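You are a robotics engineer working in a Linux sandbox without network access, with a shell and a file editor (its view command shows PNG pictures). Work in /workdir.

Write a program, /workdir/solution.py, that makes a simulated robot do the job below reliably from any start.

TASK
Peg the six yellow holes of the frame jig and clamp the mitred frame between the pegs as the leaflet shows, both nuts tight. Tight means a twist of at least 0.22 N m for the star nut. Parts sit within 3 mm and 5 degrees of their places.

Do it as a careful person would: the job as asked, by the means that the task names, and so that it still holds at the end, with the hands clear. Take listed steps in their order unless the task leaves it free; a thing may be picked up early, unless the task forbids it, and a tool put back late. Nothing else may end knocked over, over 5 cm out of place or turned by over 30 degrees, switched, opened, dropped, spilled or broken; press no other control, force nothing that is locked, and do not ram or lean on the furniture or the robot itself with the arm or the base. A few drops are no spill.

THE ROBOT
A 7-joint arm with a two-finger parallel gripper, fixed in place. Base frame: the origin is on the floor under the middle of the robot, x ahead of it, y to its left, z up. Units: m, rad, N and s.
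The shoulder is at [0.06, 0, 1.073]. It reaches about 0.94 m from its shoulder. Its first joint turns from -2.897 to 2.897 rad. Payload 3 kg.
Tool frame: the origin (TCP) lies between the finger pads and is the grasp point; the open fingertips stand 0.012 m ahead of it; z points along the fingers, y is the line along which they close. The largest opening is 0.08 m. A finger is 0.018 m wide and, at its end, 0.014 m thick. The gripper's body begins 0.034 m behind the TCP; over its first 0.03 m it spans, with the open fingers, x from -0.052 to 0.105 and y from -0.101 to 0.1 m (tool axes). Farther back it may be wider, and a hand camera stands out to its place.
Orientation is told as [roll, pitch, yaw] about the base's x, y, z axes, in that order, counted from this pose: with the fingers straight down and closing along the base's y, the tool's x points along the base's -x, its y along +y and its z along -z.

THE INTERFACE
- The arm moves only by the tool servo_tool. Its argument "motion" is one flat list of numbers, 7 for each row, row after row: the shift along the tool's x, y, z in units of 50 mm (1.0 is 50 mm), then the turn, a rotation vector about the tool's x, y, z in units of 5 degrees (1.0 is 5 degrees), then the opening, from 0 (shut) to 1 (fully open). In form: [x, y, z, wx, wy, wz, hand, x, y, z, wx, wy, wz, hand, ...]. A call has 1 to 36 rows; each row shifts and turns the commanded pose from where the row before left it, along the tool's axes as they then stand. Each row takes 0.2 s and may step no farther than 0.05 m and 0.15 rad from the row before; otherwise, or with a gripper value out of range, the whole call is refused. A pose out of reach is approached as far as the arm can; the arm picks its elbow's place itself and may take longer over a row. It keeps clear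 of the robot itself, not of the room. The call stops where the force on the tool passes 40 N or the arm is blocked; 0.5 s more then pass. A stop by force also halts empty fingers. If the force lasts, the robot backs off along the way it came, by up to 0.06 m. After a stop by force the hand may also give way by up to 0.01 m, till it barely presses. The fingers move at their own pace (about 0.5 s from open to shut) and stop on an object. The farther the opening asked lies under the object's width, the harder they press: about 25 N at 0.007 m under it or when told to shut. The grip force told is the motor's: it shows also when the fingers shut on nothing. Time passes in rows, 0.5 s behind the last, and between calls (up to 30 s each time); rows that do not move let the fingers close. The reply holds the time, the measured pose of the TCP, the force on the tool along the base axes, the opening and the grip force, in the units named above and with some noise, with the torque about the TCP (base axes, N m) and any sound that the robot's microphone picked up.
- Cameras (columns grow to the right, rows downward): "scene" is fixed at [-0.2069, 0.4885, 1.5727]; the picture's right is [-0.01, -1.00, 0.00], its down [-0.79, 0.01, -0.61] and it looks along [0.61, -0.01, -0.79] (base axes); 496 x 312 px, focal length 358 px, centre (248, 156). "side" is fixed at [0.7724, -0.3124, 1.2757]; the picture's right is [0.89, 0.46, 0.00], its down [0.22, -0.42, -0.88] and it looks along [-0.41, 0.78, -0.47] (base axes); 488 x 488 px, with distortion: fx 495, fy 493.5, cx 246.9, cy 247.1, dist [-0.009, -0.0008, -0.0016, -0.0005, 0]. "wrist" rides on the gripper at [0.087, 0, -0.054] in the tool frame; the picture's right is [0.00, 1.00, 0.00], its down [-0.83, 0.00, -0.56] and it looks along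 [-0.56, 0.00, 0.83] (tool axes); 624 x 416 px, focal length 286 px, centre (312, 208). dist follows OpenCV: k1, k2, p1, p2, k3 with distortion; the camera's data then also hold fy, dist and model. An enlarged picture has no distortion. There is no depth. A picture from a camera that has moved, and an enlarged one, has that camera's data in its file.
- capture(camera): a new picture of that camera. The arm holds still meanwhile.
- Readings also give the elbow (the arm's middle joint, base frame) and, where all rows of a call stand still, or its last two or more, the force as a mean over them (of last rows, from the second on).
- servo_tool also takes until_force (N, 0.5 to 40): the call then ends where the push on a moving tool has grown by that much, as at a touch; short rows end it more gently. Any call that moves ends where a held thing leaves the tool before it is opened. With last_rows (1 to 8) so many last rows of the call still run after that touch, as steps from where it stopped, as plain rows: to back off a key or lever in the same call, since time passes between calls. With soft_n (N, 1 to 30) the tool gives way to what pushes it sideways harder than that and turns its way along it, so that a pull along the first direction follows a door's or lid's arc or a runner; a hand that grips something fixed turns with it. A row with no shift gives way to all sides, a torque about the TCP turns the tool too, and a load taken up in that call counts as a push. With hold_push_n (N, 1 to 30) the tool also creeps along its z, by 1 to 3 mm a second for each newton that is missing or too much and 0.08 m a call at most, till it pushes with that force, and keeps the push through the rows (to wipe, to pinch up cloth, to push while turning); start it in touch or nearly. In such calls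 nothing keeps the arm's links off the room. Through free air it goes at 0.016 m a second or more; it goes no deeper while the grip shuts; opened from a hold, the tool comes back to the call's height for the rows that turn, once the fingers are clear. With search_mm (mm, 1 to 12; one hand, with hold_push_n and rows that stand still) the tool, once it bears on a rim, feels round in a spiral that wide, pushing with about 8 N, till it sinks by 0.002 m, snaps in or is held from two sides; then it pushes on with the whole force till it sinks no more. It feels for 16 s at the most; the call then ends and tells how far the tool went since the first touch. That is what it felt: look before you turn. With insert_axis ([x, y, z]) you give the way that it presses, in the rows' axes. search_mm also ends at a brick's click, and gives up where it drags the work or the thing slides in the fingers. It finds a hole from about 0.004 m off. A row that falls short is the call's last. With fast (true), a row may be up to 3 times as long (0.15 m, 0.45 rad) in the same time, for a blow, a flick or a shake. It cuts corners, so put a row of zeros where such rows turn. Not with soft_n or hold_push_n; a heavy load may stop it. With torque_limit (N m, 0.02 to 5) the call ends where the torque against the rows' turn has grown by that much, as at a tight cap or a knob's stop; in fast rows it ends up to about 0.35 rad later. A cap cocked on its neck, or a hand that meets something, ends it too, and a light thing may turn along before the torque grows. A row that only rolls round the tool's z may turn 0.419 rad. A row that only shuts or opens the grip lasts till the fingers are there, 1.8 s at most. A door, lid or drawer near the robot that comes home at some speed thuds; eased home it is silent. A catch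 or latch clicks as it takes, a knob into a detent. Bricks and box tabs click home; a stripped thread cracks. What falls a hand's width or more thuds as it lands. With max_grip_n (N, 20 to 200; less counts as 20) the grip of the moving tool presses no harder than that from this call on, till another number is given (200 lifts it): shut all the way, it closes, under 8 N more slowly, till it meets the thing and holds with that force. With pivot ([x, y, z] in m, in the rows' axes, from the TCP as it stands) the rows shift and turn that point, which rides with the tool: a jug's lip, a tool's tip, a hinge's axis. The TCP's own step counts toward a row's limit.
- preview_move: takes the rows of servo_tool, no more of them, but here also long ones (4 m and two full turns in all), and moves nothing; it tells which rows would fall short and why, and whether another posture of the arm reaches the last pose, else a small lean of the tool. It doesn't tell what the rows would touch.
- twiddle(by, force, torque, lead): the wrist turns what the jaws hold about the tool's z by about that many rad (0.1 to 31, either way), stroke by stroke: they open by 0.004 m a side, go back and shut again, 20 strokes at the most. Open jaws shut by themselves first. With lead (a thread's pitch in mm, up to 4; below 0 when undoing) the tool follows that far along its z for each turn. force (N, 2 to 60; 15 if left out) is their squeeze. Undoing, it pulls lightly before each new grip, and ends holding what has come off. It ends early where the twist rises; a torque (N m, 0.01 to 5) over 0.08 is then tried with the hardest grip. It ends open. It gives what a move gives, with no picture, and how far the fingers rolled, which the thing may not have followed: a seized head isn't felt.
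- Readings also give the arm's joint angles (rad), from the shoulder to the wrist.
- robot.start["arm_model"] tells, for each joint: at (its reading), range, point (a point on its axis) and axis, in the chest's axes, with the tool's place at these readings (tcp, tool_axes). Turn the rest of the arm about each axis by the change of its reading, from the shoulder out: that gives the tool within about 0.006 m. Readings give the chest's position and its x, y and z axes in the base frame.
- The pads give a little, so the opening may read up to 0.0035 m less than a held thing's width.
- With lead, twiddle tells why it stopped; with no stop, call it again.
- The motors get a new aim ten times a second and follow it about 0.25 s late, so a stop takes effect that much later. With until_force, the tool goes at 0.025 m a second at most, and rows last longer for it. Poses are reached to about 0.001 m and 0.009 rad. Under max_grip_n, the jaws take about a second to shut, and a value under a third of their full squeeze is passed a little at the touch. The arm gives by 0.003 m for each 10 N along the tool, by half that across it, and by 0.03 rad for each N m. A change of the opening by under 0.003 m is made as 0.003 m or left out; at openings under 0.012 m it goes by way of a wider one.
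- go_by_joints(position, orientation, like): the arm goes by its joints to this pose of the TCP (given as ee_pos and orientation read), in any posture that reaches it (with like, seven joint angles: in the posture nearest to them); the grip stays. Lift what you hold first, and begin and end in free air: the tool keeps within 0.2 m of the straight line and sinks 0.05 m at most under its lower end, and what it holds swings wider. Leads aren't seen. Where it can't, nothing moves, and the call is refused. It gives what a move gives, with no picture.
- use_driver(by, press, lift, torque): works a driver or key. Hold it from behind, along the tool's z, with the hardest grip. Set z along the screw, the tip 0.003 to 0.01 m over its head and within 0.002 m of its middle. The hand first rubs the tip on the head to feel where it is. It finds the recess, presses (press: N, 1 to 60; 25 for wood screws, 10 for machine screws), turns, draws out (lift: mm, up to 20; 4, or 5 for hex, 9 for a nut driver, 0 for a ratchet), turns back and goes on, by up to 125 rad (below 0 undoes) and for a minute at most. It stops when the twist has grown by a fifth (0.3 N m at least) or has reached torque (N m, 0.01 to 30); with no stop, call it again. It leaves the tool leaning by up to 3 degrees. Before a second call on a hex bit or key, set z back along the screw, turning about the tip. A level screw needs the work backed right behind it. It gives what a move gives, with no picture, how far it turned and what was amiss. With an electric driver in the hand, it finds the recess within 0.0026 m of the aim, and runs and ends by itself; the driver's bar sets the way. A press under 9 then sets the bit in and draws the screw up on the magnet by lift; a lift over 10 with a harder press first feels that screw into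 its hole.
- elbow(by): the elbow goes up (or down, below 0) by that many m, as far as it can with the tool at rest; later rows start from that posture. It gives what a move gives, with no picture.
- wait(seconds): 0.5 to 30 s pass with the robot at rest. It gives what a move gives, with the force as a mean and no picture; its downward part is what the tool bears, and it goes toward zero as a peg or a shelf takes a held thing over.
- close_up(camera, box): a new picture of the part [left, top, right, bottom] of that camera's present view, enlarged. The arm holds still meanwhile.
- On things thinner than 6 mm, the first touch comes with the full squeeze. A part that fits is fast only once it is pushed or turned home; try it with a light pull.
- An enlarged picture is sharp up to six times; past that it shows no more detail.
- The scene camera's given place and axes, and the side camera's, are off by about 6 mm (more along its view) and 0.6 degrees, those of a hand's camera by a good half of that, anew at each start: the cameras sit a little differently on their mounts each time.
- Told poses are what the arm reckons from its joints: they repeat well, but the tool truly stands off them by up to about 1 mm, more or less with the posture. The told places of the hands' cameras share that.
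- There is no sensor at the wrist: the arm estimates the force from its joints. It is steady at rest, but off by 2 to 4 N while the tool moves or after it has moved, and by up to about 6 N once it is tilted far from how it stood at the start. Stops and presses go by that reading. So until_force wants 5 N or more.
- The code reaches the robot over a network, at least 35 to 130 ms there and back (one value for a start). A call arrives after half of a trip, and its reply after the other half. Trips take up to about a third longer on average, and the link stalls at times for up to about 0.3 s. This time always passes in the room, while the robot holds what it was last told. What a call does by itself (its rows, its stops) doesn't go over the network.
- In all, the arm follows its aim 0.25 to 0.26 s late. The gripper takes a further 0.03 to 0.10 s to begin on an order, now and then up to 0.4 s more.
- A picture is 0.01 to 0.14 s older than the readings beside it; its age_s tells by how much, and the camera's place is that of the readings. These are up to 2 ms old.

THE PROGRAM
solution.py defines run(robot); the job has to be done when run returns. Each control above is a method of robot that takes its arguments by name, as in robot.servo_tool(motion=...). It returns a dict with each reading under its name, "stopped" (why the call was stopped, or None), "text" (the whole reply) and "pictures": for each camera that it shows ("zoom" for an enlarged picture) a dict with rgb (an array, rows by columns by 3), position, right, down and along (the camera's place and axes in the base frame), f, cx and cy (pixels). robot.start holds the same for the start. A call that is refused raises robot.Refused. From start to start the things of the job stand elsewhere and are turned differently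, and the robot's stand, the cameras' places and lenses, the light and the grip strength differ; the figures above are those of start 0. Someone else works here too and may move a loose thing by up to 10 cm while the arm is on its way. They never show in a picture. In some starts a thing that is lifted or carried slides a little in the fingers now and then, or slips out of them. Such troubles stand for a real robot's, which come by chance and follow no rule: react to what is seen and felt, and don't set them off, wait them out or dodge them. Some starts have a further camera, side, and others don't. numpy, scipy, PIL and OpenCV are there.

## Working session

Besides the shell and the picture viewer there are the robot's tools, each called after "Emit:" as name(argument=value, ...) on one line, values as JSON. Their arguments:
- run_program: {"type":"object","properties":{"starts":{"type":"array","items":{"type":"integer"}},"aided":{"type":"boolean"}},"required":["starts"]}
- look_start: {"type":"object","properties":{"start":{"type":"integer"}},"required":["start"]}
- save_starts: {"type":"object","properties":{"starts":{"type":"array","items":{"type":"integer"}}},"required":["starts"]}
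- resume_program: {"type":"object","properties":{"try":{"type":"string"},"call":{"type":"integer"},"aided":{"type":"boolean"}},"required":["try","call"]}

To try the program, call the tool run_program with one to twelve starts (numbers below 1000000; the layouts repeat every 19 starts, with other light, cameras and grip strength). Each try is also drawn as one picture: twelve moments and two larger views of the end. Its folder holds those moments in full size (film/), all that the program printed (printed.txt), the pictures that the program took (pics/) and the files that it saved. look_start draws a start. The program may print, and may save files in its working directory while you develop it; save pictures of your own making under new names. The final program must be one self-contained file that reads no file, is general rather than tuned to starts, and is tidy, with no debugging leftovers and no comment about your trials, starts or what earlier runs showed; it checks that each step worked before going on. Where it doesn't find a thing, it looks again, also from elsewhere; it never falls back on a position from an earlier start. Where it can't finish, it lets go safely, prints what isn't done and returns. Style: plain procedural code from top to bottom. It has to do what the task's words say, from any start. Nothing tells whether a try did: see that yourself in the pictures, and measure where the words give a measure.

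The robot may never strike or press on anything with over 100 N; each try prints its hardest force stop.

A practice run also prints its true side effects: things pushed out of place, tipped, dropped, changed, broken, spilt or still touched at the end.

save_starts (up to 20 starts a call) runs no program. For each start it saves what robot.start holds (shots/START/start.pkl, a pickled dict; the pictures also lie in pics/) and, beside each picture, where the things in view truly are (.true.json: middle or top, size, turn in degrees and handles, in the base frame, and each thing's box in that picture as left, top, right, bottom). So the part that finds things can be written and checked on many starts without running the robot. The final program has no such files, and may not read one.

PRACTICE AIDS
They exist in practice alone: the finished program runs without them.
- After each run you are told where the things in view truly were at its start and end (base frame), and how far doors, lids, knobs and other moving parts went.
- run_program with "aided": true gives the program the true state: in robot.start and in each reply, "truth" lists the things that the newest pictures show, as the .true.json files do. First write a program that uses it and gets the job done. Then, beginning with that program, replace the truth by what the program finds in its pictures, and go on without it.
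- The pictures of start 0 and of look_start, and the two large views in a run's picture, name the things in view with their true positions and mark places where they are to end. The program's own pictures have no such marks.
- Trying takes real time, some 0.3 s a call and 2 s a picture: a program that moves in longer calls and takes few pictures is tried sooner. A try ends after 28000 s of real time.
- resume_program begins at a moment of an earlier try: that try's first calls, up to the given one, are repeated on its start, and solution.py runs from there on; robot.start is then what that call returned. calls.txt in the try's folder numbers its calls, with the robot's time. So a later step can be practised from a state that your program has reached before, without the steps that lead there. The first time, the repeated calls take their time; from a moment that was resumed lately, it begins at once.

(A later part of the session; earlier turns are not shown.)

Emit:
run_program(starts=[36,37,38,39,40,41,42,43,44,45,46,47])

```text
start 36: the program ran to its end; ended at 844 s after 313 calls; force stops 1, the hardest at 40 N; side effects: none; picture: runs/036_start36/film.png
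truly, at the start (base frame, m): locating peg middle [0.262, 0.453, 0.772], turned -45.0 degrees; locating peg middle [0.296, 0.486, 0.772], turned -45.0 degrees; locating peg middle [0.33, 0.52, 0.772], turned -45.0 degrees; locating peg middle [0.363, 0.554, 0.772], turned -45.0 degrees; locating peg middle [0.397, 0.588, 0.772], turned -45.0 degrees; locating peg middle [0.431, 0.622, 0.772], turned -45.0 degrees; long mitred tube middle [0.703, 0.432, 0.75], turned 92.0 degrees; long mitred tube middle [0.346, 0.644, 0.75], turned -122.0 degrees; short mitred tube middle [0.6, 0.582, 0.75], turned 124.0 degrees; short mitred tube middle [0.175, 0.536, 0.75], turned 46.0 degrees; clamp bridge middle [0.323, 0.372, 0.748], turned 98.0 degrees; clamp bridge middle [0.576, 0.203, 0.748], turned -164.0 degrees; star nut middle [0.632, 0.26, 0.751], turned 174.0 degrees; star nut middle [0.723, 0.295, 0.751], turned -62.0 degrees
truly, at the end (base frame, m): locating peg middle [0.587, 0.432, 0.788], turned -46.0 degrees; locating peg middle [0.516, 0.502, 0.788], turned -45.0 degrees; locating peg middle [0.481, 0.325, 0.788], turned -44.0 degrees; locating peg middle [0.41, 0.396, 0.788], turned -45.0 degrees; locating peg middle [0.552, 0.325, 0.788], turned -45.0 degrees; locating peg middle [0.445, 0.502, 0.788], turned -45.0 degrees; long mitred tube middle [0.535, 0.451, 0.79], turned 135.0 degrees; long mitred tube middle [0.461, 0.376, 0.79], turned -45.0 degrees; short mitred tube middle [0.443, 0.468, 0.79], turned -135.0 degrees; short mitred tube middle [0.553, 0.36, 0.79], turned 45.0 degrees; clamp bridge middle [0.469, 0.442, 0.808], turned 135.0 degrees; clamp bridge middle [0.527, 0.385, 0.808], turned 135.0 degrees; star nut middle [0.527, 0.385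, 0.827], turned 145.0 degrees; star nut middle [0.47, 0.442, 0.827], turned -87.0 degrees; leaflet middle [0.682, 0.727, 0.873], turned -48.0 degrees
truly, parts that move: left fixture clamp lever turns from 0 (shut) to 98 (open) degrees: 98 at the start, 98 to 98 on the way, 98 at the end; left fixture clamp plunger slides from -1 (shut) to 14 (open) mm: 12.1 at the start, 12.1 to 12.1 on the way, 12.1 at the end
The frame is clamped in the jig and both nuts are tight.

start 37: the program ran to its end; ended at 25 s after 21 calls; force stops 0; side effects: none; picture: runs/036_start37/film.png
truly, at the start (base frame, m): locating peg middle [0.505, 0.235, 0.772], turned -90.0 degrees; locating peg middle [0.553, 0.235, 0.772], turned -90.0 degrees; locating peg middle [0.601, 0.235, 0.772], turned -90.0 degrees; locating peg middle [0.649, 0.235, 0.772], turned -90.0 degrees; locating peg middle [0.697, 0.235, 0.772], turned -90.0 degrees; locating peg middle [0.745, 0.235, 0.772], turned -90.0 degrees; long mitred tube middle [0.73, 0.281, 0.75], turned 1.0 degrees; long mitred tube middle [0.731, 0.339, 0.75], turned -11.0 degrees; short mitred tube middle [0.445, 0.301, 0.75], turned 96.0 degrees; short mitred tube middle [0.564, 0.309, 0.75], turned 1.0 degrees; clamp bridge middle [0.513, 0.061, 0.748], turned -21.0 degrees; clamp bridge middle [0.577, -0.212, 0.748], turned -55.0 degrees; star nut middle [0.692, -0.174, 0.751], turned 73.0 degrees; star nut middle [0.71, -0.26, 0.751], turned 8.0 degrees; pointed upright middle [0.572, -0.31, 0.752], turned -90.0 degrees; left fixture clamp lever middle [0.545, -0.461, 0.892], turned to 98.0 degrees (shut 0.0, open 98.0)
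truly, at the end (base frame, m): locating peg middle [0.505, 0.235, 0.772], turned -90.0 degrees; locating peg middle [0.553, 0.235, 0.772], turned -90.0 degrees; locating peg middle [0.601, 0.235, 0.772], turned -90.0 degrees; locating peg middle [0.649, 0.235, 0.772], turned -90.0 degrees; locating peg middle [0.697, 0.235, 0.772], turned -90.0 degrees; locating peg middle [0.745, 0.235, 0.772], turned -90.0 degrees; long mitred tube middle [0.73, 0.281, 0.75], turned 1.0 degrees; long mitred tube middle [0.731, 0.339, 0.75], turned -11.0 degrees; short mitred tube middle [0.445, 0.301, 0.75], turned 96.0 degrees; short mitred tube middle [0.564, 0.309, 0.75], turned 1.0 degrees; clamp bridge middle [0.513, 0.061, 0.748], turned -21.0 degrees; clamp bridge middle [0.577, -0.212, 0.748], turned -55.0 degrees; star nut middle [0.692, -0.174, 0.751], turned 73.0 degrees; star nut middle [0.71, -0.26, 0.751], turned 8.0 degrees; pointed upright middle [0.572, -0.31, 0.752], turned -90.0 degrees; leaflet middle [0.947, 0.121, 0.873], turned -94.0 degrees
truly, parts that move: left fixture clamp lever turns from 0 (shut) to 98 (open) degrees: 98 at the start, 98 to 98 on the way, 98 at the end; left fixture clamp plunger slides from -1 (shut) to 14 (open) mm: 12.1 at the start, 12.1 to 12.1 on the way, 12.1 at the end
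Not done: the jig does not show clearly in the hand camera.

start 38: the program ran to its end; ended at 791 s after 274 calls; force stops 0; side effects: none; picture: runs/036_start38/film.png
truly, at the start (base frame, m): locating peg middle [0.226, 0.488, 0.772], turned -45.0 degrees; locating peg middle [0.26, 0.522, 0.772], turned -45.0 degrees; locating peg middle [0.294, 0.556, 0.772], turned -45.0 degrees; locating peg middle [0.328, 0.59, 0.772], turned -45.0 degrees; locating peg middle [0.362, 0.624, 0.772], turned -45.0 degrees; locating peg middle [0.396, 0.658, 0.772], turned -45.0 degrees; long mitred tube middle [0.461, 0.684, 0.75], turned 133.0 degrees; long mitred tube middle [0.321, 0.763, 0.75], turned 36.0 degrees; short mitred tube middle [0.259, 0.613, 0.75], turned 46.0 degrees; short mitred tube middle [0.165, 0.628, 0.75], turned 51.0 degrees; clamp bridge middle [0.504, 0.245, 0.748], turned -119.0 degrees; clamp bridge middle [0.577, 0.161, 0.748], turned -21.0 degrees; star nut middle [0.633, 0.364, 0.751], turned -34.0 degrees; star nut middle [0.695, 0.306, 0.751], turned -74.0 degrees; left fixture clamp lever middle [0.747, 0.024, 0.892], turned to 98.0 degrees (shut 0.0, open 98.0); pointed upright middle [0.659, 0.15, 0.752], turned -45.0 degrees
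truly, at the end (base frame, m): locating peg middle [0.481, 0.537, 0.788], turned -45.0 degrees; locating peg middle [0.375, 0.431, 0.788], turned -46.0 degrees; locating peg middle [0.516, 0.361, 0.788], turned -45.0 degrees; locating peg middle [0.41, 0.538, 0.788], turned -45.0 degrees; locating peg middle [0.552, 0.467, 0.788], turned -45.0 degrees; locating peg middle [0.445, 0.36, 0.788], turned -44.0 degrees; long mitred tube middle [0.5, 0.486, 0.79], turned 135.0 degrees; long mitred tube middle [0.426, 0.412, 0.79], turned -45.0 degrees; short mitred tube middle [0.409, 0.504, 0.79], turned -135.0 degrees; short mitred tube middle [0.518, 0.395, 0.79], turned 45.0 degrees; clamp bridge middle [0.491, 0.421, 0.808], turned -45.0 degrees; clamp bridge middle [0.434, 0.477, 0.808], turned -45.0 degrees; star nut middle [0.491, 0.421, 0.827], turned -96.0 degrees; star nut middle [0.435, 0.477, 0.827], turned -89.0 degrees; leaflet middle [0.672, 0.722, 0.873], turned -49.0 degrees
truly, parts that move: left fixture clamp lever turns from 0 (shut) to 98 (open) degrees: 98 at the start, 98 to 98 on the way, 98 at the end; left fixture clamp plunger slides from -1 (shut) to 14 (open) mm: 12.1 at the start, 12.1 to 12.1 on the way, 12.1 at the end
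Trying again: the short tube is not where it was.
The frame is clamped in the jig and both nuts are tight.

start 39: the program ran to its end; ended at 688 s after 247 calls; force stops 0; side effects: none; picture: runs/036_start39/film.png
truly, at the start (base frame, m): locating peg middle [0.262, 0.382, 0.772], turned -45.0 degrees; locating peg middle [0.296, 0.416, 0.772], turned -45.0 degrees; locating peg middle [0.33, 0.45, 0.772], turned -45.0 degrees; locating peg middle [0.363, 0.484, 0.772], turned -45.0 degrees; locating peg middle [0.397, 0.518, 0.772], turned -45.0 degrees; locating peg middle [0.431, 0.552, 0.772], turned -45.0 degrees; long mitred tube middle [0.363, 0.566, 0.75], turned 46.0 degrees; long mitred tube middle [0.307, 0.606, 0.75], turned -151.0 degrees; short mitred tube middle [0.231, 0.445, 0.75], turned 52.0 degrees; short mitred tube middle [0.168, 0.475, 0.75], turned -127.0 degrees; clamp bridge middle [0.628, 0.485, 0.748], turned -170.0 degrees; clamp bridge middle [0.452, 0.155, 0.748], turned 30.0 degrees; star nut middle [0.564, 0.177, 0.751], turned -161.0 degrees; star nut middle [0.747, 0.25, 0.751], turned -10.0 degrees; grill rod middle [0.159, 0.548, 0.76], turned 45.0 degrees; grill rod middle [0.131, 0.576, 0.76], turned 45.0 degrees
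truly, at the end (base frame, m): locating peg middle [0.587, 0.361, 0.788], turned -46.0 degrees; locating peg middle [0.552, 0.254, 0.788], turned -45.0 degrees; locating peg middle [0.516, 0.431, 0.788], turned -45.0 degrees; locating peg middle [0.481, 0.254, 0.788], turned -45.0 degrees; locating peg middle [0.41, 0.325, 0.788], turned -45.0 degrees; locating peg middle [0.445, 0.432, 0.788], turned -45.0 degrees; long mitred tube middle [0.536, 0.38, 0.79], turned 135.0 degrees; long mitred tube middle [0.461, 0.306, 0.79], turned -45.0 degrees; short mitred tube middle [0.554, 0.288, 0.79], turned 45.0 degrees; short mitred tube middle [0.444, 0.398, 0.79], turned -135.0 degrees; clamp bridge middle [0.527, 0.315, 0.808], turned 135.0 degrees; clamp bridge middle [0.47, 0.371, 0.808], turned 135.0 degrees; star nut middle [0.527, 0.315, 0.827], turned 153.0 degrees; star nut middle [0.47, 0.371, 0.827], turned -29.0 degrees; leaflet middle [0.752, 0.584, 0.873], turned -44.0 degrees; pointed upright middle [0.695, 0.044, 0.752], turned -45.0 degrees
truly, parts that move: left fixture clamp lever turns from 0 (shut) to 98 (open) degrees: 98 at the start, 98 to 98 on the way, 98 at the end; left fixture clamp plunger slides from -1 (shut) to 14 (open) mm: 12.1 at the start, 12.1 to 12.1 on the way, 12.1 at the end
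The frame is clamped in the jig and both nuts are tight.

start 40: the program ran to its end; ended at 759 s after 269 calls; force stops 0; side effects: none; picture: runs/036_start40/film.png
truly, at the start (base frame, m): locating peg middle [0.262, 0.523, 0.772], turned -45.0 degrees; locating peg middle [0.296, 0.557, 0.772], turned -45.0 degrees; locating peg middle [0.33, 0.591, 0.772], turned -45.0 degrees; locating peg middle [0.363, 0.625, 0.772], turned -45.0 degrees; locating peg middle [0.397, 0.659, 0.772], turned -45.0 degrees; locating peg middle [0.431, 0.693, 0.772], turned -45.0 degrees; long mitred tube middle [0.355, 0.688, 0.75], turned 46.0 degrees; long mitred tube middle [0.298, 0.714, 0.75], turned 30.0 degrees; short mitred tube middle [0.372, 0.358, 0.75], turned 160.0 degrees; short mitred tube middle [0.202, 0.612, 0.75], turned 107.0 degrees; clamp bridge middle [0.69, 0.478, 0.748], turned -42.0 degrees; clamp bridge middle [0.648, 0.566, 0.748], turned 35.0 degrees; star nut middle [0.596, 0.331, 0.751], turned -62.0 degrees; star nut middle [0.664, 0.252, 0.751], turned -58.0 degrees; pointed upright middle [0.695, 0.186, 0.752], turned -45.0 degrees; pointed upright middle [0.737, 0.143, 0.752], turned -45.0 degrees
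truly, at the end (base frame, m): locating peg middle [0.445, 0.573, 0.788], turned -45.0 degrees; locating peg middle [0.587, 0.502, 0.788], turned -46.0 degrees; locating peg middle [0.552, 0.396, 0.788], turned -44.0 degrees; locating peg middle [0.516, 0.573, 0.788], turned -44.0 degrees; locating peg middle [0.41, 0.467, 0.788], turned -45.0 degrees; locating peg middle [0.481, 0.396, 0.788], turned -45.0 degrees; long mitred tube middle [0.536, 0.521, 0.79], turned 134.0 degrees; long mitred tube middle [0.461, 0.447, 0.79], turned -45.0 degrees; short mitred tube middle [0.444, 0.54, 0.79], turned -135.0 degrees; short mitred tube middle [0.553, 0.43, 0.79], turned 44.0 degrees; clamp bridge middle [0.526, 0.456, 0.808], turned -45.0 degrees; clamp bridge middle [0.47, 0.513, 0.808], turned 135.0 degrees; star nut middle [0.47, 0.513, 0.827], turned -90.0 degrees; star nut middle [0.527, 0.456, 0.827], turned -90.0 degrees; leaflet middle [0.714, 0.746, 0.873], turned -52.0 degrees; pointed upright middle [0.695, 0.186, 0.752], turned -45.0 degrees
truly, parts that move: left fixture clamp lever turns from 0 (shut) to 98 (open) degrees: 98 at the start, 98 to 98 on the way, 98 at the end; left fixture clamp plunger slides from -1 (shut) to 14 (open) mm: 12.1 at the start, 12.1 to 12.1 on the way, 12.1 at the end
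The frame is clamped in the jig and both nuts are tight.

start 41: the program ran to its end; ended at 889 s after 321 calls; force stops 0; side effects: none; picture: runs/036_start41/film.png
truly, at the start (base frame, m): locating peg middle [0.262, 0.453, 0.772], turned -45.0 degrees; locating peg middle [0.296, 0.486, 0.772], turned -45.0 degrees; locating peg middle [0.33, 0.52, 0.772], turned -45.0 degrees; locating peg middle [0.363, 0.554, 0.772], turned -45.0 degrees; locating peg middle [0.397, 0.588, 0.772], turned -45.0 degrees; locating peg middle [0.431, 0.622, 0.772], turned -45.0 degrees; long mitred tube middle [0.371, 0.645, 0.75], turned 48.0 degrees; long mitred tube middle [0.241, 0.657, 0.75], turned -134.0 degrees; short mitred tube middle [0.337, 0.355, 0.75], turned -22.0 degrees; short mitred tube middle [0.228, 0.536, 0.75], turned 14.0 degrees; clamp bridge middle [0.685, 0.485, 0.748], turned -135.0 degrees; clamp bridge middle [0.487, 0.224, 0.748], turned 45.0 degrees; star nut middle [0.636, 0.28, 0.751], turned -34.0 degrees; star nut middle [0.749, 0.383, 0.751], turned 46.0 degrees; grill rod middle [0.159, 0.619, 0.76], turned 45.0 degrees; grill rod middle [0.131, 0.647, 0.76], turned 45.0 degrees
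truly, at the end (base frame, m): locating peg middle [0.481, 0.325, 0.788], turned -44.0 degrees; locating peg middle [0.445, 0.502, 0.788], turned -46.0 degrees; locating peg middle [0.552, 0.325, 0.788], turned -44.0 degrees; locating peg middle [0.41, 0.396, 0.788], turned -45.0 degrees; locating peg middle [0.587, 0.432, 0.788], turned -46.0 degrees; locating peg middle [0.516, 0.502, 0.788], turned -46.0 degrees; long mitred tube middle [0.535, 0.452, 0.79], turned 135.0 degrees; long mitred tube middle [0.462, 0.377, 0.79], turned -45.0 degrees; short mitred tube middle [0.444, 0.469, 0.79], turned -135.0 degrees; short mitred tube middle [0.554, 0.359, 0.79], turned 45.0 degrees; clamp bridge middle [0.527, 0.386, 0.808], turned -45.0 degrees; clamp bridge middle [0.47, 0.442, 0.808], turned 135.0 degrees; star nut middle [0.47, 0.442, 0.827], turned -90.0 degrees; star nut middle [0.527, 0.385, 0.827], turned 34.0 degrees; leaflet middle [0.771, 0.631, 0.873], turned -51.0 degrees; pointed upright middle [0.695, 0.115, 0.752], turned -45.0 degrees
truly, parts that move: left fixture clamp lever turns from 0 (shut) to 98 (open) degrees: 98 at the start, 98 to 98 on the way, 98 at the end; left fixture clamp plunger slides from -1 (shut) to 14 (open) mm: 12.1 at the start, 12.1 to 12.1 on the way, 12.1 at the end
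Trying again: the peg slipped out of the fingers.
The frame is clamped in the jig and both nuts are tight.

start 42: the program ran to its end; ended at 943 s after 322 calls; force stops 1, the hardest at 40 N; side effects: none; picture: runs/036_start42/film.png
truly, at the start (base frame, m): locating peg middle [0.226, 0.417, 0.772], turned -45.0 degrees; locating peg middle [0.26, 0.451, 0.772], turned -45.0 degrees; locating peg middle [0.294, 0.485, 0.772], turned -45.0 degrees; locating peg middle [0.328, 0.519, 0.772], turned -45.0 degrees; locating peg middle [0.362, 0.553, 0.772], turned -45.0 degrees; locating peg middle [0.396, 0.587, 0.772], turned -45.0 degrees; long mitred tube middle [0.563, 0.541, 0.75], turned 135.0 degrees; long mitred tube middle [0.269, 0.618, 0.75], turned -122.0 degrees; short mitred tube middle [0.297, 0.321, 0.75], turned -81.0 degrees; short mitred tube middle [0.185, 0.517, 0.75], turned 140.0 degrees; clamp bridge middle [0.584, 0.147, 0.748], turned 14.0 degrees; clamp bridge middle [0.496, 0.188, 0.748], turned -44.0 degrees; star nut middle [0.636, 0.406, 0.751], turned 47.0 degrees; star nut middle [0.648, 0.281, 0.751], turned -17.0 degrees
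truly, at the end (base frame, m): locating peg middle [0.552, 0.396, 0.788], turned -45.0 degrees; locating peg middle [0.445, 0.29, 0.788], turned -55.0 degrees; locating peg middle [0.481, 0.467, 0.788], turned -45.0 degrees; locating peg middle [0.41, 0.467, 0.788], turned -46.0 degrees; locating peg middle [0.516, 0.29, 0.788], turned -45.0 degrees; locating peg middle [0.375, 0.36, 0.788], turned -45.0 degrees; long mitred tube middle [0.427, 0.34, 0.79], turned -46.0 degrees; long mitred tube middle [0.5, 0.416, 0.79], turned 135.0 degrees; short mitred tube middle [0.518, 0.324, 0.79], turned 45.0 degrees; short mitred tube middle [0.409, 0.433, 0.79], turned -134.0 degrees; clamp bridge middle [0.435, 0.406, 0.808], turned 135.0 degrees; clamp bridge middle [0.491, 0.35, 0.808], turned -45.0 degrees; star nut middle [0.491, 0.35, 0.827], turned -36.0 degrees; star nut middle [0.435, 0.407, 0.827], turned -92.0 degrees; leaflet middle [0.738, 0.575, 0.873], turned -48.0 degrees; pointed upright middle [0.659, 0.08, 0.752], turned -45.0 degrees
truly, parts that move: left fixture clamp lever turns from 0 (shut) to 98 (open) degrees: 98 at the start, 98 to 98 on the way, 98 at the end; left fixture clamp plunger slides from -1 (shut) to 14 (open) mm: 12.1 at the start, 12.1 to 12.1 on the way, 12.1 at the end
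Trying again: the long tube is not in its place.
The frame is clamped in the jig and both nuts are tight.

start 43: the program ran to its end; ended at 1808 s after 941 calls; force stops 0; side effects: none; picture: runs/036_start43/film.png
truly, at the start (base frame, m): locating peg middle [0.297, 0.488, 0.772], turned -45.0 degrees; locating peg middle [0.331, 0.522, 0.772], turned -45.0 degrees; locating peg middle [0.365, 0.556, 0.772], turned -45.0 degrees; locating peg middle [0.399, 0.59, 0.772], turned -45.0 degrees; locating peg middle [0.433, 0.624, 0.772], turned -45.0 degrees; locating peg middle [0.467, 0.658, 0.772], turned -45.0 degrees; long mitred tube middle [0.46, 0.742, 0.75], turned 45.0 degrees; long mitred tube middle [0.392, 0.749, 0.75], turned 56.0 degrees; short mitred tube middle [0.263, 0.53, 0.75], turned 49.0 degrees; short mitred tube middle [0.226, 0.582, 0.75], turned 34.0 degrees; clamp bridge middle [0.504, 0.253, 0.748], turned 50.0 degrees; clamp bridge middle [0.79, 0.399, 0.748], turned -52.0 degrees; star nut middle [0.672, 0.318, 0.751], turned -42.0 degrees; star nut middle [0.764, 0.264, 0.751], turned 29.0 degrees
truly, at the end (base frame, m): locating peg middle [0.623, 0.467, 0.788], turned -58.0 degrees; locating peg middle [0.551, 0.537, 0.788], turned 131.0 degrees; locating peg middle [0.648, 0.581, 0.753], turned -9.0 degrees; locating peg middle [0.446, 0.431, 0.788], turned -44.0 degrees; locating peg middle [0.587, 0.361, 0.788], turned -45.0 degrees; locating peg middle [0.481, 0.538, 0.788], turned -51.0 degrees; long mitred tube middle [0.46, 0.742, 0.75], turned 45.0 degrees; long mitred tube middle [0.392, 0.749, 0.75], turned 56.0 degrees; short mitred tube middle [0.263, 0.53, 0.75], turned 49.0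 degrees; short mitred tube middle [0.279, 0.594, 0.75], turned 32.0 degrees; clamp bridge middle [0.504, 0.253, 0.748], turned 50.0 degrees; clamp bridge middle [0.79, 0.399, 0.748], turned -52.0 degrees; star nut middle [0.672, 0.318, 0.751], turned -42.0 degrees; star nut middle [0.764, 0.264, 0.751], turned 29.0 degrees; leaflet middle [0.813, 0.638, 0.873], turned -45.0 degrees; pointed upright middle [0.73, 0.15, 0.752], turned -45.0 degrees
truly, parts that move: left fixture clamp lever turns from 0 (shut) to 98 (open) degrees: 98 at the start, 98 to 98 on the way, 98 at the end; left fixture clamp plunger slides from -1 (shut) to 14 (open) mm: 12.1 at the start, 12.1 to 12.1 on the way, 12.1 at the end
Trying again: the peg slipped out of the fingers.
Trying again: the arm did not get through.
Trying again: the arm did not get through.
Trying again: the arm did not get through.
Trying again: the arm did not get through.
Trying again: the peg slipped out of the fingers.
Trying again: the peg slipped out of the fingers.
Trying again: the peg is not where it was.
Trying again: the peg is not where it was.
Trying again: there is no way to grip a peg.
Trying again: there is no way to grip a peg.
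Trying again: there is no way to grip a peg.
Trying again: there is no way to grip a peg.
Trying again: there is no way to grip a peg.
Trying again: there is no way to grip a peg.
Trying again: there is no way to grip a peg.
Trying again: there is no way to grip a peg.
Trying again: there is no way to grip a peg.
Trying again: there is no way to grip a peg.
Trying again: there is no way to grip a peg.
Trying again: a peg is missing.
Trying again: there is no way to grip a peg.
Trying again: there is no way to grip a peg.
Trying again: there is no way to grip a peg.
Trying again: there is no way to grip a peg.
Trying again: there is no way to grip a peg.
Not done: 5 of 6 pegs are seen in place; 0 of 2 long tubes are seen in place; 0 of 2 short tubes are seen in place; 0 of 2 bridges are seen in place; 0 of 2 nuts are seen in place.

start 44: the program ran to its end; ended at 820 s after 292 calls; force stops 1, the hardest at 40 N; side effects: none; picture: runs/036_start44/film.png
truly, at the start (base frame, m): locating peg middle [0.191, 0.453, 0.772], turned -45.0 degrees; locating peg middle [0.225, 0.486, 0.772], turned -45.0 degrees; locating peg middle [0.259, 0.52, 0.772], turned -45.0 degrees; locating peg middle [0.293, 0.554, 0.772], turned -45.0 degrees; locating peg middle [0.327, 0.588, 0.772], turned -45.0 degrees; locating peg middle [0.361, 0.622, 0.772], turned -45.0 degrees; long mitred tube middle [0.304, 0.651, 0.75], turned 43.0 degrees; long mitred tube middle [0.277, 0.708, 0.75], turned 42.0 degrees; short mitred tube middle [0.28, 0.333, 0.75], turned -39.0 degrees; short mitred tube middle [0.127, 0.562, 0.75], turned 59.0 degrees; clamp bridge middle [0.734, 0.281, 0.748], turned -123.0 degrees; clamp bridge middle [0.382, 0.242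, 0.748], turned 79.0 degrees; star nut middle [0.586, 0.286, 0.751], turned -36.0 degrees; star nut middle [0.632, 0.213, 0.751], turned -32.0 degrees; grill rod middle [0.088, 0.619, 0.76], turned 45.0 degrees; grill rod middle [0.06, 0.647, 0.76], turned 45.0 degrees
truly, at the end (base frame, m): locating peg middle [0.481, 0.325, 0.788], turned -45.0 degrees; locating peg middle [0.41, 0.325, 0.788], turned -44.0 degrees; locating peg middle [0.375, 0.502, 0.788], turned -45.0 degrees; locating peg middle [0.516, 0.432, 0.788], turned -45.0 degrees; locating peg middle [0.339, 0.396, 0.788], turned -46.0 degrees; locating peg middle [0.446, 0.502, 0.788], turned -45.0 degrees; long mitred tube middle [0.39, 0.377, 0.79], turned -45.0 degrees; long mitred tube middle [0.465, 0.451, 0.79], turned 135.0 degrees; short mitred tube middle [0.373, 0.469, 0.79], turned -135.0 degrees; short mitred tube middle [0.482, 0.359, 0.79], turned 45.0 degrees; clamp bridge middle [0.4, 0.442, 0.808], turned -45.0 degrees; clamp bridge middle [0.456, 0.386, 0.808], turned -45.0 degrees; star nut middle [0.456, 0.385, 0.827], turned -38.0 degrees; star nut middle [0.4, 0.442, 0.827], turned -24.0 degrees; leaflet middle [0.67, 0.553, 0.873], turned -46.0 degrees; pointed upright middle [0.624, 0.115, 0.752], turned -45.0 degrees
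truly, parts that move: left fixture clamp lever turns from 0 (shut) to 98 (open) degrees: 98 at the start, 98 to 98 on the way, 98 at the end; left fixture clamp plunger slides from -1 (shut) to 14 (open) mm: 12.1 at the start, 12.1 to 12.1 on the way, 12.1 at the end
The frame is clamped in the jig and both nuts are tight.

start 45: the program ran to its end; ended at 1106 s after 297 calls; force stops 1, the hardest at 40 N; side effects: none; picture: runs/036_start45/film.png
truly, at the start (base frame, m): locating peg middle [0.226, 0.417, 0.772], turned -45.0 degrees; locating peg middle [0.26, 0.451, 0.772], turned -45.0 degrees; locating peg middle [0.294, 0.485, 0.772], turned -45.0 degrees; locating peg middle [0.328, 0.519, 0.772], turned -45.0 degrees; locating peg middle [0.362, 0.553, 0.772], turned -45.0 degrees; locating peg middle [0.396, 0.587, 0.772], turned -45.0 degrees; long mitred tube middle [0.415, 0.695, 0.75], turned 121.0 degrees; long mitred tube middle [0.54, 0.529, 0.75], turned -81.0 degrees; short mitred tube middle [0.189, 0.474, 0.75], turned 54.0 degrees; short mitred tube middle [0.295, 0.305, 0.75], turned -51.0 degrees; clamp bridge middle [0.557, 0.17, 0.748], turned 12.0 degrees; clamp bridge middle [0.407, 0.203, 0.748], turned -8.0 degrees; star nut middle [0.682, 0.312, 0.751], turned -73.0 degrees; star nut middle [0.734, 0.254, 0.751], turned -59.0 degrees
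truly, at the end (base frame, m): locating peg middle [0.481, 0.467, 0.788], turned -44.0 degrees; locating peg middle [0.41, 0.467, 0.788], turned -45.0 degrees; locating peg middle [0.516, 0.29, 0.788], turned -45.0 degrees; locating peg middle [0.445, 0.29, 0.788], turned -45.0 degrees; locating peg middle [0.552, 0.396, 0.788], turned -45.0 degrees; locating peg middle [0.375, 0.361, 0.788], turned -45.0 degrees; long mitred tube middle [0.5, 0.415, 0.79], turned 135.0 degrees; long mitred tube middle [0.426, 0.341, 0.79], turned -45.0 degrees; short mitred tube middle [0.517, 0.324, 0.79], turned 45.0 degrees; short mitred tube middle [0.409, 0.434, 0.79], turned -135.0 degrees; clamp bridge middle [0.434, 0.406, 0.808], turned -45.0 degrees; clamp bridge middle [0.491, 0.35, 0.808], turned -45.0 degrees; star nut middle [0.435, 0.407, 0.827], turned -89.0 degrees; star nut middle [0.491, 0.35, 0.827], turned 87.0 degrees; leaflet middle [0.728, 0.618, 0.873], turned -43.0 degrees
truly, parts that move: left fixture clamp lever turns from 0 (shut) to 98 (open) degrees: 98 at the start, 98 to 98 on the way, 98 at the end; left fixture clamp plunger slides from -1 (shut) to 14 (open) mm: 12.1 at the start, 12.1 to 12.1 on the way, 12.1 at the end
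Trying again: the nut did not take the thread.
The frame is clamped in the jig and both nuts are tight.

start 46: the program ran to its end; ended at 761 s after 271 calls; force stops 0; side effects: none; picture: runs/036_start46/film.png
truly, at the start (base frame, m): locating peg middle [0.226, 0.417, 0.772], turned -45.0 degrees; locating peg middle [0.26, 0.451, 0.772], turned -45.0 degrees; locating peg middle [0.294, 0.485, 0.772], turned -45.0 degrees; locating peg middle [0.328, 0.519, 0.772], turned -45.0 degrees; locating peg middle [0.362, 0.553, 0.772], turned -45.0 degrees; locating peg middle [0.396, 0.587, 0.772], turned -45.0 degrees; long mitred tube middle [0.317, 0.603, 0.75], turned 49.0 degrees; long mitred tube middle [0.282, 0.655, 0.75], turned 32.0 degrees; short mitred tube middle [0.172, 0.477, 0.75], turned 51.0 degrees; short mitred tube middle [0.157, 0.542, 0.75], turned -135.0 degrees; clamp bridge middle [0.584, 0.086, 0.748], turned -60.0 degrees; clamp bridge middle [0.548, 0.189, 0.748], turned 5.0 degrees; star nut middle [0.639, 0.267, 0.751], turned -23.0 degrees; star nut middle [0.73, 0.227, 0.751], turned -46.0 degrees
truly, at the end (base frame, m): locating peg middle [0.445, 0.29, 0.788], turned -45.0 degrees; locating peg middle [0.552, 0.396, 0.788], turned -45.0 degrees; locating peg middle [0.41, 0.467, 0.788], turned -45.0 degrees; locating peg middle [0.481, 0.467, 0.788], turned -45.0 degrees; locating peg middle [0.375, 0.361, 0.788], turned -43.0 degrees; locating peg middle [0.516, 0.29, 0.788], turned -45.0 degrees; long mitred tube middle [0.426, 0.342, 0.79], turned -46.0 degrees; long mitred tube middle [0.5, 0.416, 0.79], turned 135.0 degrees; short mitred tube middle [0.409, 0.434, 0.79], turned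 -135.0 degrees; short mitred tube middle [0.517, 0.324, 0.79], turned 45.0 degrees; clamp bridge middle [0.492, 0.35, 0.808], turned -45.0 degrees; clamp bridge middle [0.435, 0.407, 0.808], turned -45.0 degrees; star nut middle [0.435, 0.407, 0.827], turned -88.0 degrees; star nut middle [0.491, 0.35, 0.827], turned -94.0 degrees; leaflet middle [0.606, 0.641, 0.873], turned -51.0 degrees
truly, parts that move: left fixture clamp lever turns from 0 (shut) to 98 (open) degrees: 98 at the start, 98 to 98 on the way, 98 at the end; left fixture clamp plunger slides from -1 (shut) to 14 (open) mm: 12.1 at the start, 12.1 to 12.1 on the way, 12.1 at the end
The frame is clamped in the jig and both nuts are tight.

start 47: the program ran to its end; ended at 719 s after 259 calls; force stops 0; side effects: none; picture: runs/036_start47/film.png
truly, at the start (base frame, m): locating peg middle [0.455, 0.235, 0.772], turned -90.0 degrees; locating peg middle [0.503, 0.235, 0.772], turned -90.0 degrees; locating peg middle [0.551, 0.235, 0.772], turned -90.0 degrees; locating peg middle [0.599, 0.235, 0.772], turned -90.0 degrees; locating peg middle [0.647, 0.235, 0.772], turned -90.0 degrees; locating peg middle [0.695, 0.235, 0.772], turned -90.0 degrees; long mitred tube middle [0.715, 0.295, 0.75], turned -168.0 degrees; long mitred tube middle [0.647, 0.369, 0.75], turned 2.0 degrees; short mitred tube middle [0.487, 0.307, 0.75], turned -13.0 degrees; short mitred tube middle [0.456, 0.106, 0.75], turned -115.0 degrees; clamp bridge middle [0.433, -0.055, 0.748], turned -20.0 degrees; clamp bridge middle [0.546, -0.183, 0.748], turned -168.0 degrees; star nut middle [0.69, -0.116, 0.751], turned 112.0 degrees; star nut middle [0.66, -0.191, 0.751], turned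 -111.0 degrees
truly, at the end (base frame, m): locating peg middle [0.67, -0.01, 0.788], turned -90.0 degrees; locating peg middle [0.52, -0.01, 0.788], turned -90.0 degrees; locating peg middle [0.57, -0.06, 0.788], turned -90.0 degrees; locating peg middle [0.67, 0.09, 0.788], turned -90.0 degrees; locating peg middle [0.52, 0.09, 0.788], turned -90.0 degrees; locating peg middle [0.62, 0.14, 0.788], turned -89.0 degrees; long mitred tube middle [0.543, 0.04, 0.79], turned -90.0 degrees; long mitred tube middle [0.647, 0.04, 0.79], turned 90.0 degrees; short mitred tube middle [0.595, -0.037, 0.79], turned 0.0 degrees; short mitred tube middle [0.595, 0.117, 0.79], turned -180.0 degrees; clamp bridge middle [0.595, 0.0, 0.808], turned -90.0 degrees; clamp bridge middle [0.594, 0.081, 0.808], turned -90.0 degrees; star nut middle [0.595, 0.08, 0.827], turned 43.0 degrees; star nut middle [0.595, 0.0, 0.827], turned -131.0 degrees; leaflet middle [0.893, -0.057, 0.873], turned -103.0 degrees
truly, parts that move: left fixture clamp lever turns from 0 (shut) to 98 (open) degrees: 98 at the start, 98 to 98 on the way, 98 at the end; welding arm turns from 0 (shut) to 50 (open) degrees: 0 at the start, 0 to 0 on the way, 0 at the end; left fixture clamp plunger slides from -1 (shut) to 14 (open) mm: 12.1 at the start, 12.1 to 12.1 on the way, 12.1 at the end
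The frame is clamped in the jig and both nuts are tight.
```

```bash
cd /workdir; cat sm.sh lg.sh; sed -n 1,200p dev/hook.py; ls runs/036_start37 runs/036_start37/pics; cat runs/036_start37/log.txt | cut -c1-200
```

```text
#!/bin/bash
# sm.sh run pattern : filtered summary for each start of a batch
for d in runs/$1*; do echo "== $d"; grep -v "     " $d/log.txt | grep -E "$2" | cut -c1-${3:-150}; done
#!/bin/bash
# lg.sh run from to
awk -v a=$2 -v b=$3 '{n=substr($1,2)+0; if(n>=a&&n<=b)print}' runs/$1*/log.txt | sed -e "s/{'until_force': 8}/U8/; s/the force on the tool changed by as much as was asked[^']*/touch/; s/  */ /g; s/, /,/g" | sed -e "s/'stops so far': '[^']*'//" | cut -c1-${4:-210}


# ================= development hook (not part of the final program)
import pickle, time, sys, copy, traceback, os
DEV = dict(n=0, pic=0, t0=time.time())
DEV.update(%OPTIONS%)
np.set_printoptions(suppress=True, linewidth=250)
def _log(*a):
    with open('log.txt', 'a') as f: print(f"[{DEV['n']} t{arm.get('reply', {}).get('t', 0):.0f}]", *a, file=f)
def _dump(name, obj):
    with open(name, 'ab') as f: pickle.dump(obj, f)
def _v6(m): return '(' + ' '.join(f'{x + 0:g}' for x in np.r_[m[:3, 3] * 1000, np.degrees(Rotation.from_matrix(m[:3, :3]).as_rotvec())].round(1)) + ')'
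class _Robot:
    def __init__(s, robot): s.robot, s.start, s.Refused = robot, robot.start, robot.Refused
    def __getattr__(s, name):
        def call(**kw):
            r = getattr(s.robot, name)(**kw); DEV['n'] += 1
            if r.get('truth') is not None and name == 'capture': DEV['truth'] = r['truth']
            if name != 'capture':
                extra = {k: v for k, v in r.items() if k not in ('t', 'ee_pos', 'orientation', 'contact_force', 'ft_torque', 'opening', 'grip_force', 'joint angles', 'elbow', 'chest position', 'chest axes', 'text', 'pictures', 'truth', 'mean force') and not k.startswith(('joints allow', 'stopped in', 'stops so far')) and v is not None}
                odd = [l for l in r['text'].split('\n') if l.split(':')[0] not in r and not l.startswith('stopped')]
                _log('   ', name[:5], len(kw.get('motion', [])) // 7, {k: v for k, v in kw.items() if k not in ('motion', 'insert_axis')} or '', r['ee_pos'], r['orientation'], 'F', r['contact_force'], 'T', r['ft_torque'], 'o', r['opening'], 'J', np.round(r['joint angles'], 2).tolist(), extra or '', odd or '')
            return r
        return call
def _state():
    return dict(arm={k: v for k, v in arm.items() if k not in ('robot', 'reply')}, world=dict(world))
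_capture = capture
def capture(camera='wrist'):
    v = _capture(camera); DEV['pic'] += 1
    s = _state(); s['world'] = {k: x for k, x in s['world'].items() if k not in ('bench', 'clutter', 'leaflets')}
    _dump('views.pkl', dict(n=DEV['n'], tag=[f.name for f in traceback.extract_stack()[-6:-1]], view=dict(v, rgb=cv2.imencode('.png', v['rgb'])[1]), truth=DEV.get('truth'), **s))
    return v
def _wrap(name, before=None, after=None):
    f = globals()[name]
    def g(*a, **k):
        c = before(*a, **k) if before else None
        t = time.process_time(); r = f(*a, **k)
        if after: after(r, c, time.process_time() - t, *a, **k)
        return r
    globals()[name] = g
def _rel(m): return _v6(inverse(world['jig']) @ m)
def _g(G): return _v6(G @ frame([0, 0, 0], FINGERS_DOWN))
def _snap(kind):
    _dump('states.pkl', dict(n=DEV['n'], **_state())); _log('NEXT', kind, f"real {time.time() - DEV['t0']:.0f}")
    if DEV.get('do'): exec(DEV.pop('do'), globals())
    if kind == DEV.get('stop'): raise SystemExit
    if DEV.get('each'): exec(DEV['each'], dict(globals(), G=globals(), kind=kind))
_wrap('next_step', lambda: _snap(next(filter(free_seats, SHAPES))))
_wrap('fallen_sighting', None, lambda r, c, t, v, k, p: _log('FALLEN', k, len(v), round(r[0], 2), _rel(r[1]), round(r[1][2, 2], 2), _true(k, r[1]), f'{t:.0f}s'))
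_wrap('judge_fallen', None, lambda r, c, t, *a: DEV.update(merit=round(r[0], 2)))
_wrap('twiddle', None, lambda r, c, t, **k: _log('TWIDDLE', r, arm['opening']))
_wrap('shortcomings', None, lambda r, c, t: _log('FAULTS', r))
_wrap('pick', lambda p, g, o: _log('PICK', p['kind'], _rel(p['frame']), 'grip', _g(g), o))
_wrap('put_down', lambda p, m: _log('PUT', p['kind'], _rel(m)))
_wrap('drag', lambda p, t: _log('STROKE', p['kind'], _rel(p['frame']), _rel(t[0]), _rel(t[-1])))
_wrap('look_again', lambda p: _log('LOOK AGAIN'))
_wrap('review', None, lambda r, c, t, *a: _log('REVIEW missing', [k for k in SHAPES if missing(k)], f'{t:.1f}s'))
_wrap('find_parts', lambda *a: list(world['parts']), lambda r, c, t, *a: len(c) and [_log('FOUND', p['kind'], _rel(p['frame']), round(p['frame'][2, 2], 2), _true(p['kind'], p['frame'])) for p in world['parts'] if not any(p is q for q in c)])
_wrap('judge', None, lambda r, c, t, *a: DEV.update(merit=round(r[0], 2)))
_wrap('survey', None, lambda r, c, t: _log('SURVEY', _v6(world['jig']), 'mount', _v6(arm['mount']), 'missing', [k for k in SHAPES if missing(k)], f'{t:.1f}s'))
_wrap('fit_part', None, lambda r, c, t, *a, **k: DEV.setdefault('fits', []).append(round(r[1], 2)))
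_wrap('likeness', None, lambda r, c, t, *a: DEV.update(like=np.round(r, 2)))
_wrap('confirm', lambda p, v, *a: p['frame'], lambda r, c, t, p, v, *a: (len(v) == 1 or a) and _log('CONFIRM', p['kind'], len(v), r, _v6(inverse(c) @ p['frame']), DEV['merit'], DEV['like']))
_NAME = {'peg': 'locating peg', 'long tube': 'long mitred tube', 'short tube': 'short mitred tube', 'bridge': 'clamp bridge', 'nut': 'star nut'}
def _true(kind, m, axes=np.eye(4)):
    ts = [t for t in DEV.get('truth') or [] if t['name'] == _NAME[kind]]
    if not ts: return ''
    t = min(ts, key=lambda t: np.linalg.norm(t['centre'] - m[:3, 3]))
    return f"true {(axes[:3, :3].T @ (t['centre'] - m[:3, 3]) * 1000).round(1)} tilt {t['tilt']}"
def _hold0(p): DEV['fits'] = []; return p['grip']
_wrap('look_at_hold', _hold0, lambda r, c, t, p: _log('HOLD', p['kind'], _v6(c @ inverse(p['grip'])), 'fits', len(DEV['fits']), DEV['fits'][0], max(DEV['fits']), 'jig', _rel(r), 'part', _v6(inverse(r) @ tool_frame(arm['pose']) @ inverse(p['grip'])), _true(p['kind'], tool_frame(arm['pose']) @ inverse(p['grip']), tool_frame(arm['pose']) @ inverse(p['grip']))))
_wrap('fit_resting', None, lambda r, c, t, *a, **k: DEV.update(rest=r))
_wrap('seen_in_seat', None, lambda r, c, t, *a: DEV.update(seen=r))
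_wrap('sits_right', None, lambda r, c, t, p, v: _log('CHECK', p['kind'], p['seat'], r, DEV.get('seen') is not None and _v6(inverse(p['frame']) @ DEV['seen']), DEV['fits'][-2:], _true(p['kind'], p['frame'])))
_init = Trouble.__init__
def _trouble(s, *a): _init(s, *a); _log('TROUBLE', *a)
Trouble.__init__ = _trouble
PATIENCE = DEV.get('patience', PATIENCE)
_run = run
_meet = lambda r, f=meet_robot: (f(type('R', (), dict(start=pickle.load(open('/workdir/shots/0/start.pkl', 'rb')))), ))
def run(robot):
    robot = _Robot(robot)
    if DEV.get('resume'):
        folder, n = DEV['resume']
        with open(f'/workdir/runs/{folder}/states.pkl', 'rb') as f:
            while (s := pickle.load(f))['n'] != n: pass
        def resumed(robot):
            _meet(robot); arm.update(s['arm'], robot=robot); world.update(knocks=[], doubts=[], checked=None); world.update(s['world']); [p.setdefault('astray', False) for p in world['parts']]; note(robot.start); DEV['n'] = n
        globals().update(meet_robot=resumed, survey=lambda: None)
    try: _run(robot)
    except SystemExit: pass
    except Exception: _log(traceback.format_exc()); print(traceback.format_exc()[-600:])
    _dump('states.pkl', dict(n=DEV['n'], **_state())); _log('END', f"real {time.time() - DEV['t0']:.0f}")
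_wrap('rolling_frames', None, lambda r, c, t, *a: _log('ROLL', r and (_rel(r[0]), _rel(r[-2])), f'{t:.1f}s'))
runs/036_start37:
calls.txt
film
film.png
log.txt
pics
printed.txt
solution.py
states.pkl
views.pkl

runs/036_start37/pics:
000_scene.json
000_scene.png
000_side.json
000_side.png
000_wrist.json
000_wrist.png
002_wrist.json
002_wrist.png
004_wrist.json
004_wrist.png
007_wrist.json
007_wrist.png
009_wrist.json
009_wrist.png
011_wrist.json
011_wrist.png
014_wrist.json
014_wrist.png
016_wrist.json
016_wrist.png
018_wrist.json
018_wrist.png
021_wrist.json
021_wrist.png
024_wrist.json
024_wrist.png
[1 t0]     servo 9  [0.6354, 0.0403, 0.9827] [0.002, 0.349, -0.009] F [0.1, 1.3, -0.4] T [-0.23, -0.18, 0.0] o 0.0799 J [0.03, 0.38, 0.04, 1.74, 0.01, 1.37, 0.07]  
[3 t3]     servo 7  [0.559, -0.1793, 1.0422] [0.002, 0.349, -0.009] F [2.3, 1.4, -1.6] T [-0.04, 0.11, 0.0] o 0.0799 J [-0.19, 0.18, -0.12, 1.88, -0.08, 1.43, -0.28]  
[5 t5]     servo 5  [0.6134, -0.3199, 1.0606] [0.002, 0.349, -0.009] F [2.0, 1.2, -0.4] T [-0.11, 0.19, -0.06] o 0.0799 J [-0.33, 0.52, -0.19, 1.34, -0.07, 1.6, -0.5]  
[7 t6]     servo 5  [0.7004, -0.2101, 1.0049] [0.0, 0.053, -0.005] F [-0.1, 0.2, -0.8] T [-0.03, -0.14, 0.32] o 0.0799 J [-0.23, 0.47, -0.1, 1.57, 0.04, 1.15, -0.33]  
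[9 t8]     servo 7  [0.7021, 0.0393, 1.0047] [0.0, 0.051, -0.005] F [1.6, -0.8, 1.7] T [0.18, -0.08, -0.01] o 0.0799 J [0.05, 0.37, 0.01, 1.72, -0.0, 1.1, 0.07]  
[11 t10]     servo 8  [0.7037, 0.3187, 1.0038] [-0.002, 0.051, -0.007] F [0.0, 1.0, 0.6] T [-0.21, -0.11, -0.06] o 0.0799 J [0.37, 0.63, 0.12, 1.32, -0.05, 1.24, 0.49]  
[13 t12]     servo 5  [0.5899, 0.4299, 1.0559] [0.0, 0.251, -0.007] F [1.6, 0.1, 0.7] T [0.08, 0.06, -0.19] o 0.0799 J [0.5, 0.6, 0.2, 1.24, 0.04, 1.52, 0.68]  
[15 t14]     servo 5  [0.5624, 0.2903, 1.0408] [0.0, 0.349, -0.007] F [1.6, 0.3, -0.3] T [0.12, 0.09, -0.04] o 0.0799 J [0.32, 0.32, 0.17, 1.69, 0.11, 1.45, 0.47]  
[17 t16]     servo 12  [0.6324, 0.1401, 0.9771] [0.002, 0.152, -1.307] F [-0.3, -0.7, 0.3] T [-0.01, -0.07, 0.05] o 0.0799 J [0.25, 0.23, -0.05, 2.02, 0.21, 0.91, 1.38]  
[19 t19]     servo 23  [0.6406, -0.0618, 0.9773] [0.0, 0.148, 1.492] F [0.3, 2.1, -1.7] T [-0.15, 0.08, 0.04] o 0.0799 J [-0.12, 0.21, 0.05, 2.05, -0.2, 0.89, -1.44]  
[20 t24] TROUBLE the jig does not show clearly in the hand camera
[21 t24]     servo 1  [0.6405, -0.0616, 0.9785] [0.0, 0.148, 1.491] F [0.4, -0.4, -1.1] T [0.07, 0.01, 0.02] o 0.0799 J [-0.12, 0.21, 0.05, 2.05, -0.2, 0.9, -1.43]  
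[21 t25] END real 29
```

```bash
cd /workdir; cat dev/lib.py; ls dev
```

```text
import sys,pickle,time,glob,json;sys.path.insert(0,'/workdir')
for f in sorted(glob.glob('/workdir/src/[a-y]_*.py')): exec(compile(open(f).read(),f,'exec'))
from tr import truth
np.set_printoptions(suppress=True,linewidth=200)
def load_survey(i):
    p=sorted(glob.glob(f'/workdir/runs/*_start{i}/survey.pkl'))[-1]
    d=pickle.load(open(p,'rb'));arm.clear();world.clear();arm.update(d['arm']);return d
def true_jig(i):
    T=truth(i%19);P=np.array([t['centre'] for t in T if 'peg' in t['name']]);yaw=[t['yaw'] for t in T if 'peg' in t['name']][0]
    K=level_frame(*P.mean(0)[:2],0,np.radians(yaw));return K@frame([0.195,0.02,0.78])
def save(name,img): cv2.imwrite(name,np.ascontiguousarray(img[...,::-1]))
def tile(ims,cols):
    h=max(i.shape[0] for i in ims);w=max(i.shape[1] for i in ims);rows=-(-len(ims)//cols)
    out=np.zeros((rows*h,cols*w,3),np.uint8)
    for k,i in enumerate(ims): out[k//cols*h:k//cols*h+i.shape[0],k%cols*w:k%cols*w+i.shape[1]]=i
    return out
KIND={'locating peg':'peg','long mitred tube':'long tube','short mitred tube':'short tube','clamp bridge':'bridge','star nut':'nut'}
def true_parts(T):
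    return [(KIND[t['name']],level_frame(*t['centre'],np.radians(t['yaw']+(90 if t['name'] in('clamp bridge','star nut') else 0)))) for t in T if t['name'] in KIND]
def overlay(view,items,zoom=3,crop=None,gamma=0.7):
    im=cv2.resize((255*(view['rgb']/255)**gamma).astype(np.uint8),None,fx=zoom,fy=zoom,interpolation=cv2.INTER_CUBIC)
    for kind,m in items:
        e=jig_edges() if kind=='jig' else edges_of(kind)(view,m)
        for u,v in (project(view,apply(m,e[:,:3]))+0.5)*zoom-0.5:
            if abs(u)<1e4 and abs(v)<1e4: cv2.circle(im,(int(round(u)),int(round(v))),1 if zoom>3 else 0,(0,255,0),-1)
    if crop:
        x,y,h=crop;x=int(np.clip(x,h,624-h));y=int(np.clip(y,h,416-h));im=im[(y-h)*zoom:(y+h)*zoom,(x-h)*zoom:(x+h)*zoom]
    return im
def setup(i):
    d=load_survey(i);J,M=calibrate(d['views'],d['jig']);arm['mount']=M
    for v in d['views']: v['camera']=v['told']@M
    world.update(jig=J,parts=[],knocks=[]);learn_wood(d['views']);return d['views']
PERIOD={'peg':1e-6,'nut':math.pi/3,'bridge':math.pi}
def compare(kind,m,TP):
    t=min((x for k,x in TP if k==kind),key=lambda x:np.linalg.norm(x[:3,3]-m[:3,3]))
    return np.r_[(m[:3,3]-t[:3,3])*1000,np.degrees(wrap(heading(m)-heading(t),PERIOD.get(kind,2*math.pi)))]
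def describe(g):
    if g is None: return 'NONE'
    c,G,o=g;p=Rotation.from_matrix(G[:3,:3]@FINGERS_DOWN).as_euler('xyz');return f'c{c:.1f} s{G[0,3]*1000:.0f} p{p[1]:.2f} o{o*1000:.0f}'
def map_image():
    m=height_maps();im=np.dstack([(m['narrow'][::2,::2]+0.04)*2500,(m['top'][::2,::2]+0.04)*2500,world['bench']*90.]);return np.clip(im,0,255).astype(np.uint8)[::-1]
def records(run,name='views'):
    out=[]
    with open((glob.glob(f'/workdir/runs/{run}/{name}.pkl')+glob.glob(f'/workdir/runs/{run}*/{name}.pkl'))[0],'rb') as f:
        while True:
            try: out.append(pickle.load(f))
            except EOFError: return out
def enter(r):
    arm.clear();world.clear();arm.update(upper_arm=.3266,forearm=.39277,kink=.21167);arm.update(r['arm']);world.update(knocks=[],doubts=[]);world.update(r['world'])
    if 'view' in r:
        v=dict(r['view']);v['rgb']=cv2.imdecode(v['rgb'],1);return v
def v6(m): return np.r_[m[:3,3]*1000,np.degrees(Rotation.from_matrix(m[:3,:3]).as_rotvec())].round(1)
def truth_rel(r,J,word=''):
    return [(t['name'][:5],*(apply(inverse(J),t['centre'])*1000).round(1).tolist(),round(t['yaw']-math.degrees(heading(J))),t['tilt']) for t in r['truth'] or [] if word in t['name'] and t['name'] in KIND]
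def held_frame(v): return v['tool']@inverse(arm['held']['grip'])
def run_survey(run):
    RR=records(run);views=[enter(r) for r in RR[:8]];enter(records(run,'states')[0]);world.pop('rack',None);world.pop('clutter',None)
    for v in views: v['camera']=v['told']@arm['mount']
    world['parts']=[];return views
def rel(m): return v6(inverse(world['jig'])@m)
RUNS=['010_start0']+[f'011_start{i}' for i in range(1,5)]+[f'020_start{i}' for i in range(5,15)]
def true_of(r,kind,m):
    ts=[t for t in r['truth'] or [] if KIND.get(t['name'])==kind]
    return min(ts,key=lambda t:np.linalg.norm(t['centre']-m[:3,3])) if ts else None
base.py
do_drag.py
do_drops.py
do_over.py
do_roll.py
do_slips.py
drops.py
e1.py
e2.py
e3.py
e4.py
e5.py
e6.py
ed.py
fin.py
hook.py
lib.py
lint.py
m1.py
m2.py
m3.py
t1.py
t10.py
t11.py
t2.py
t3.py
t4.py
t5.py
t6.py
t7.py
t8.py
t9.py
u1.py
u2.py
u3.py
u4.py
u5.py
u6.py
u7.py
v1.py
v2.py
v3.py
v4.py
v5.py
v6.py
w1.py
w2.py
w3.py
w4.py
w5.py
w6.py
w7.py
w8.py
w9.py
x1.py
x2.py
x3.py
x4.py
y1.py
y2.py
y3.py
y4.py
y5.py
y6.py
z1.py
z2.py
z3.py
z4.py
z5.py
z6.py
z7.py
```

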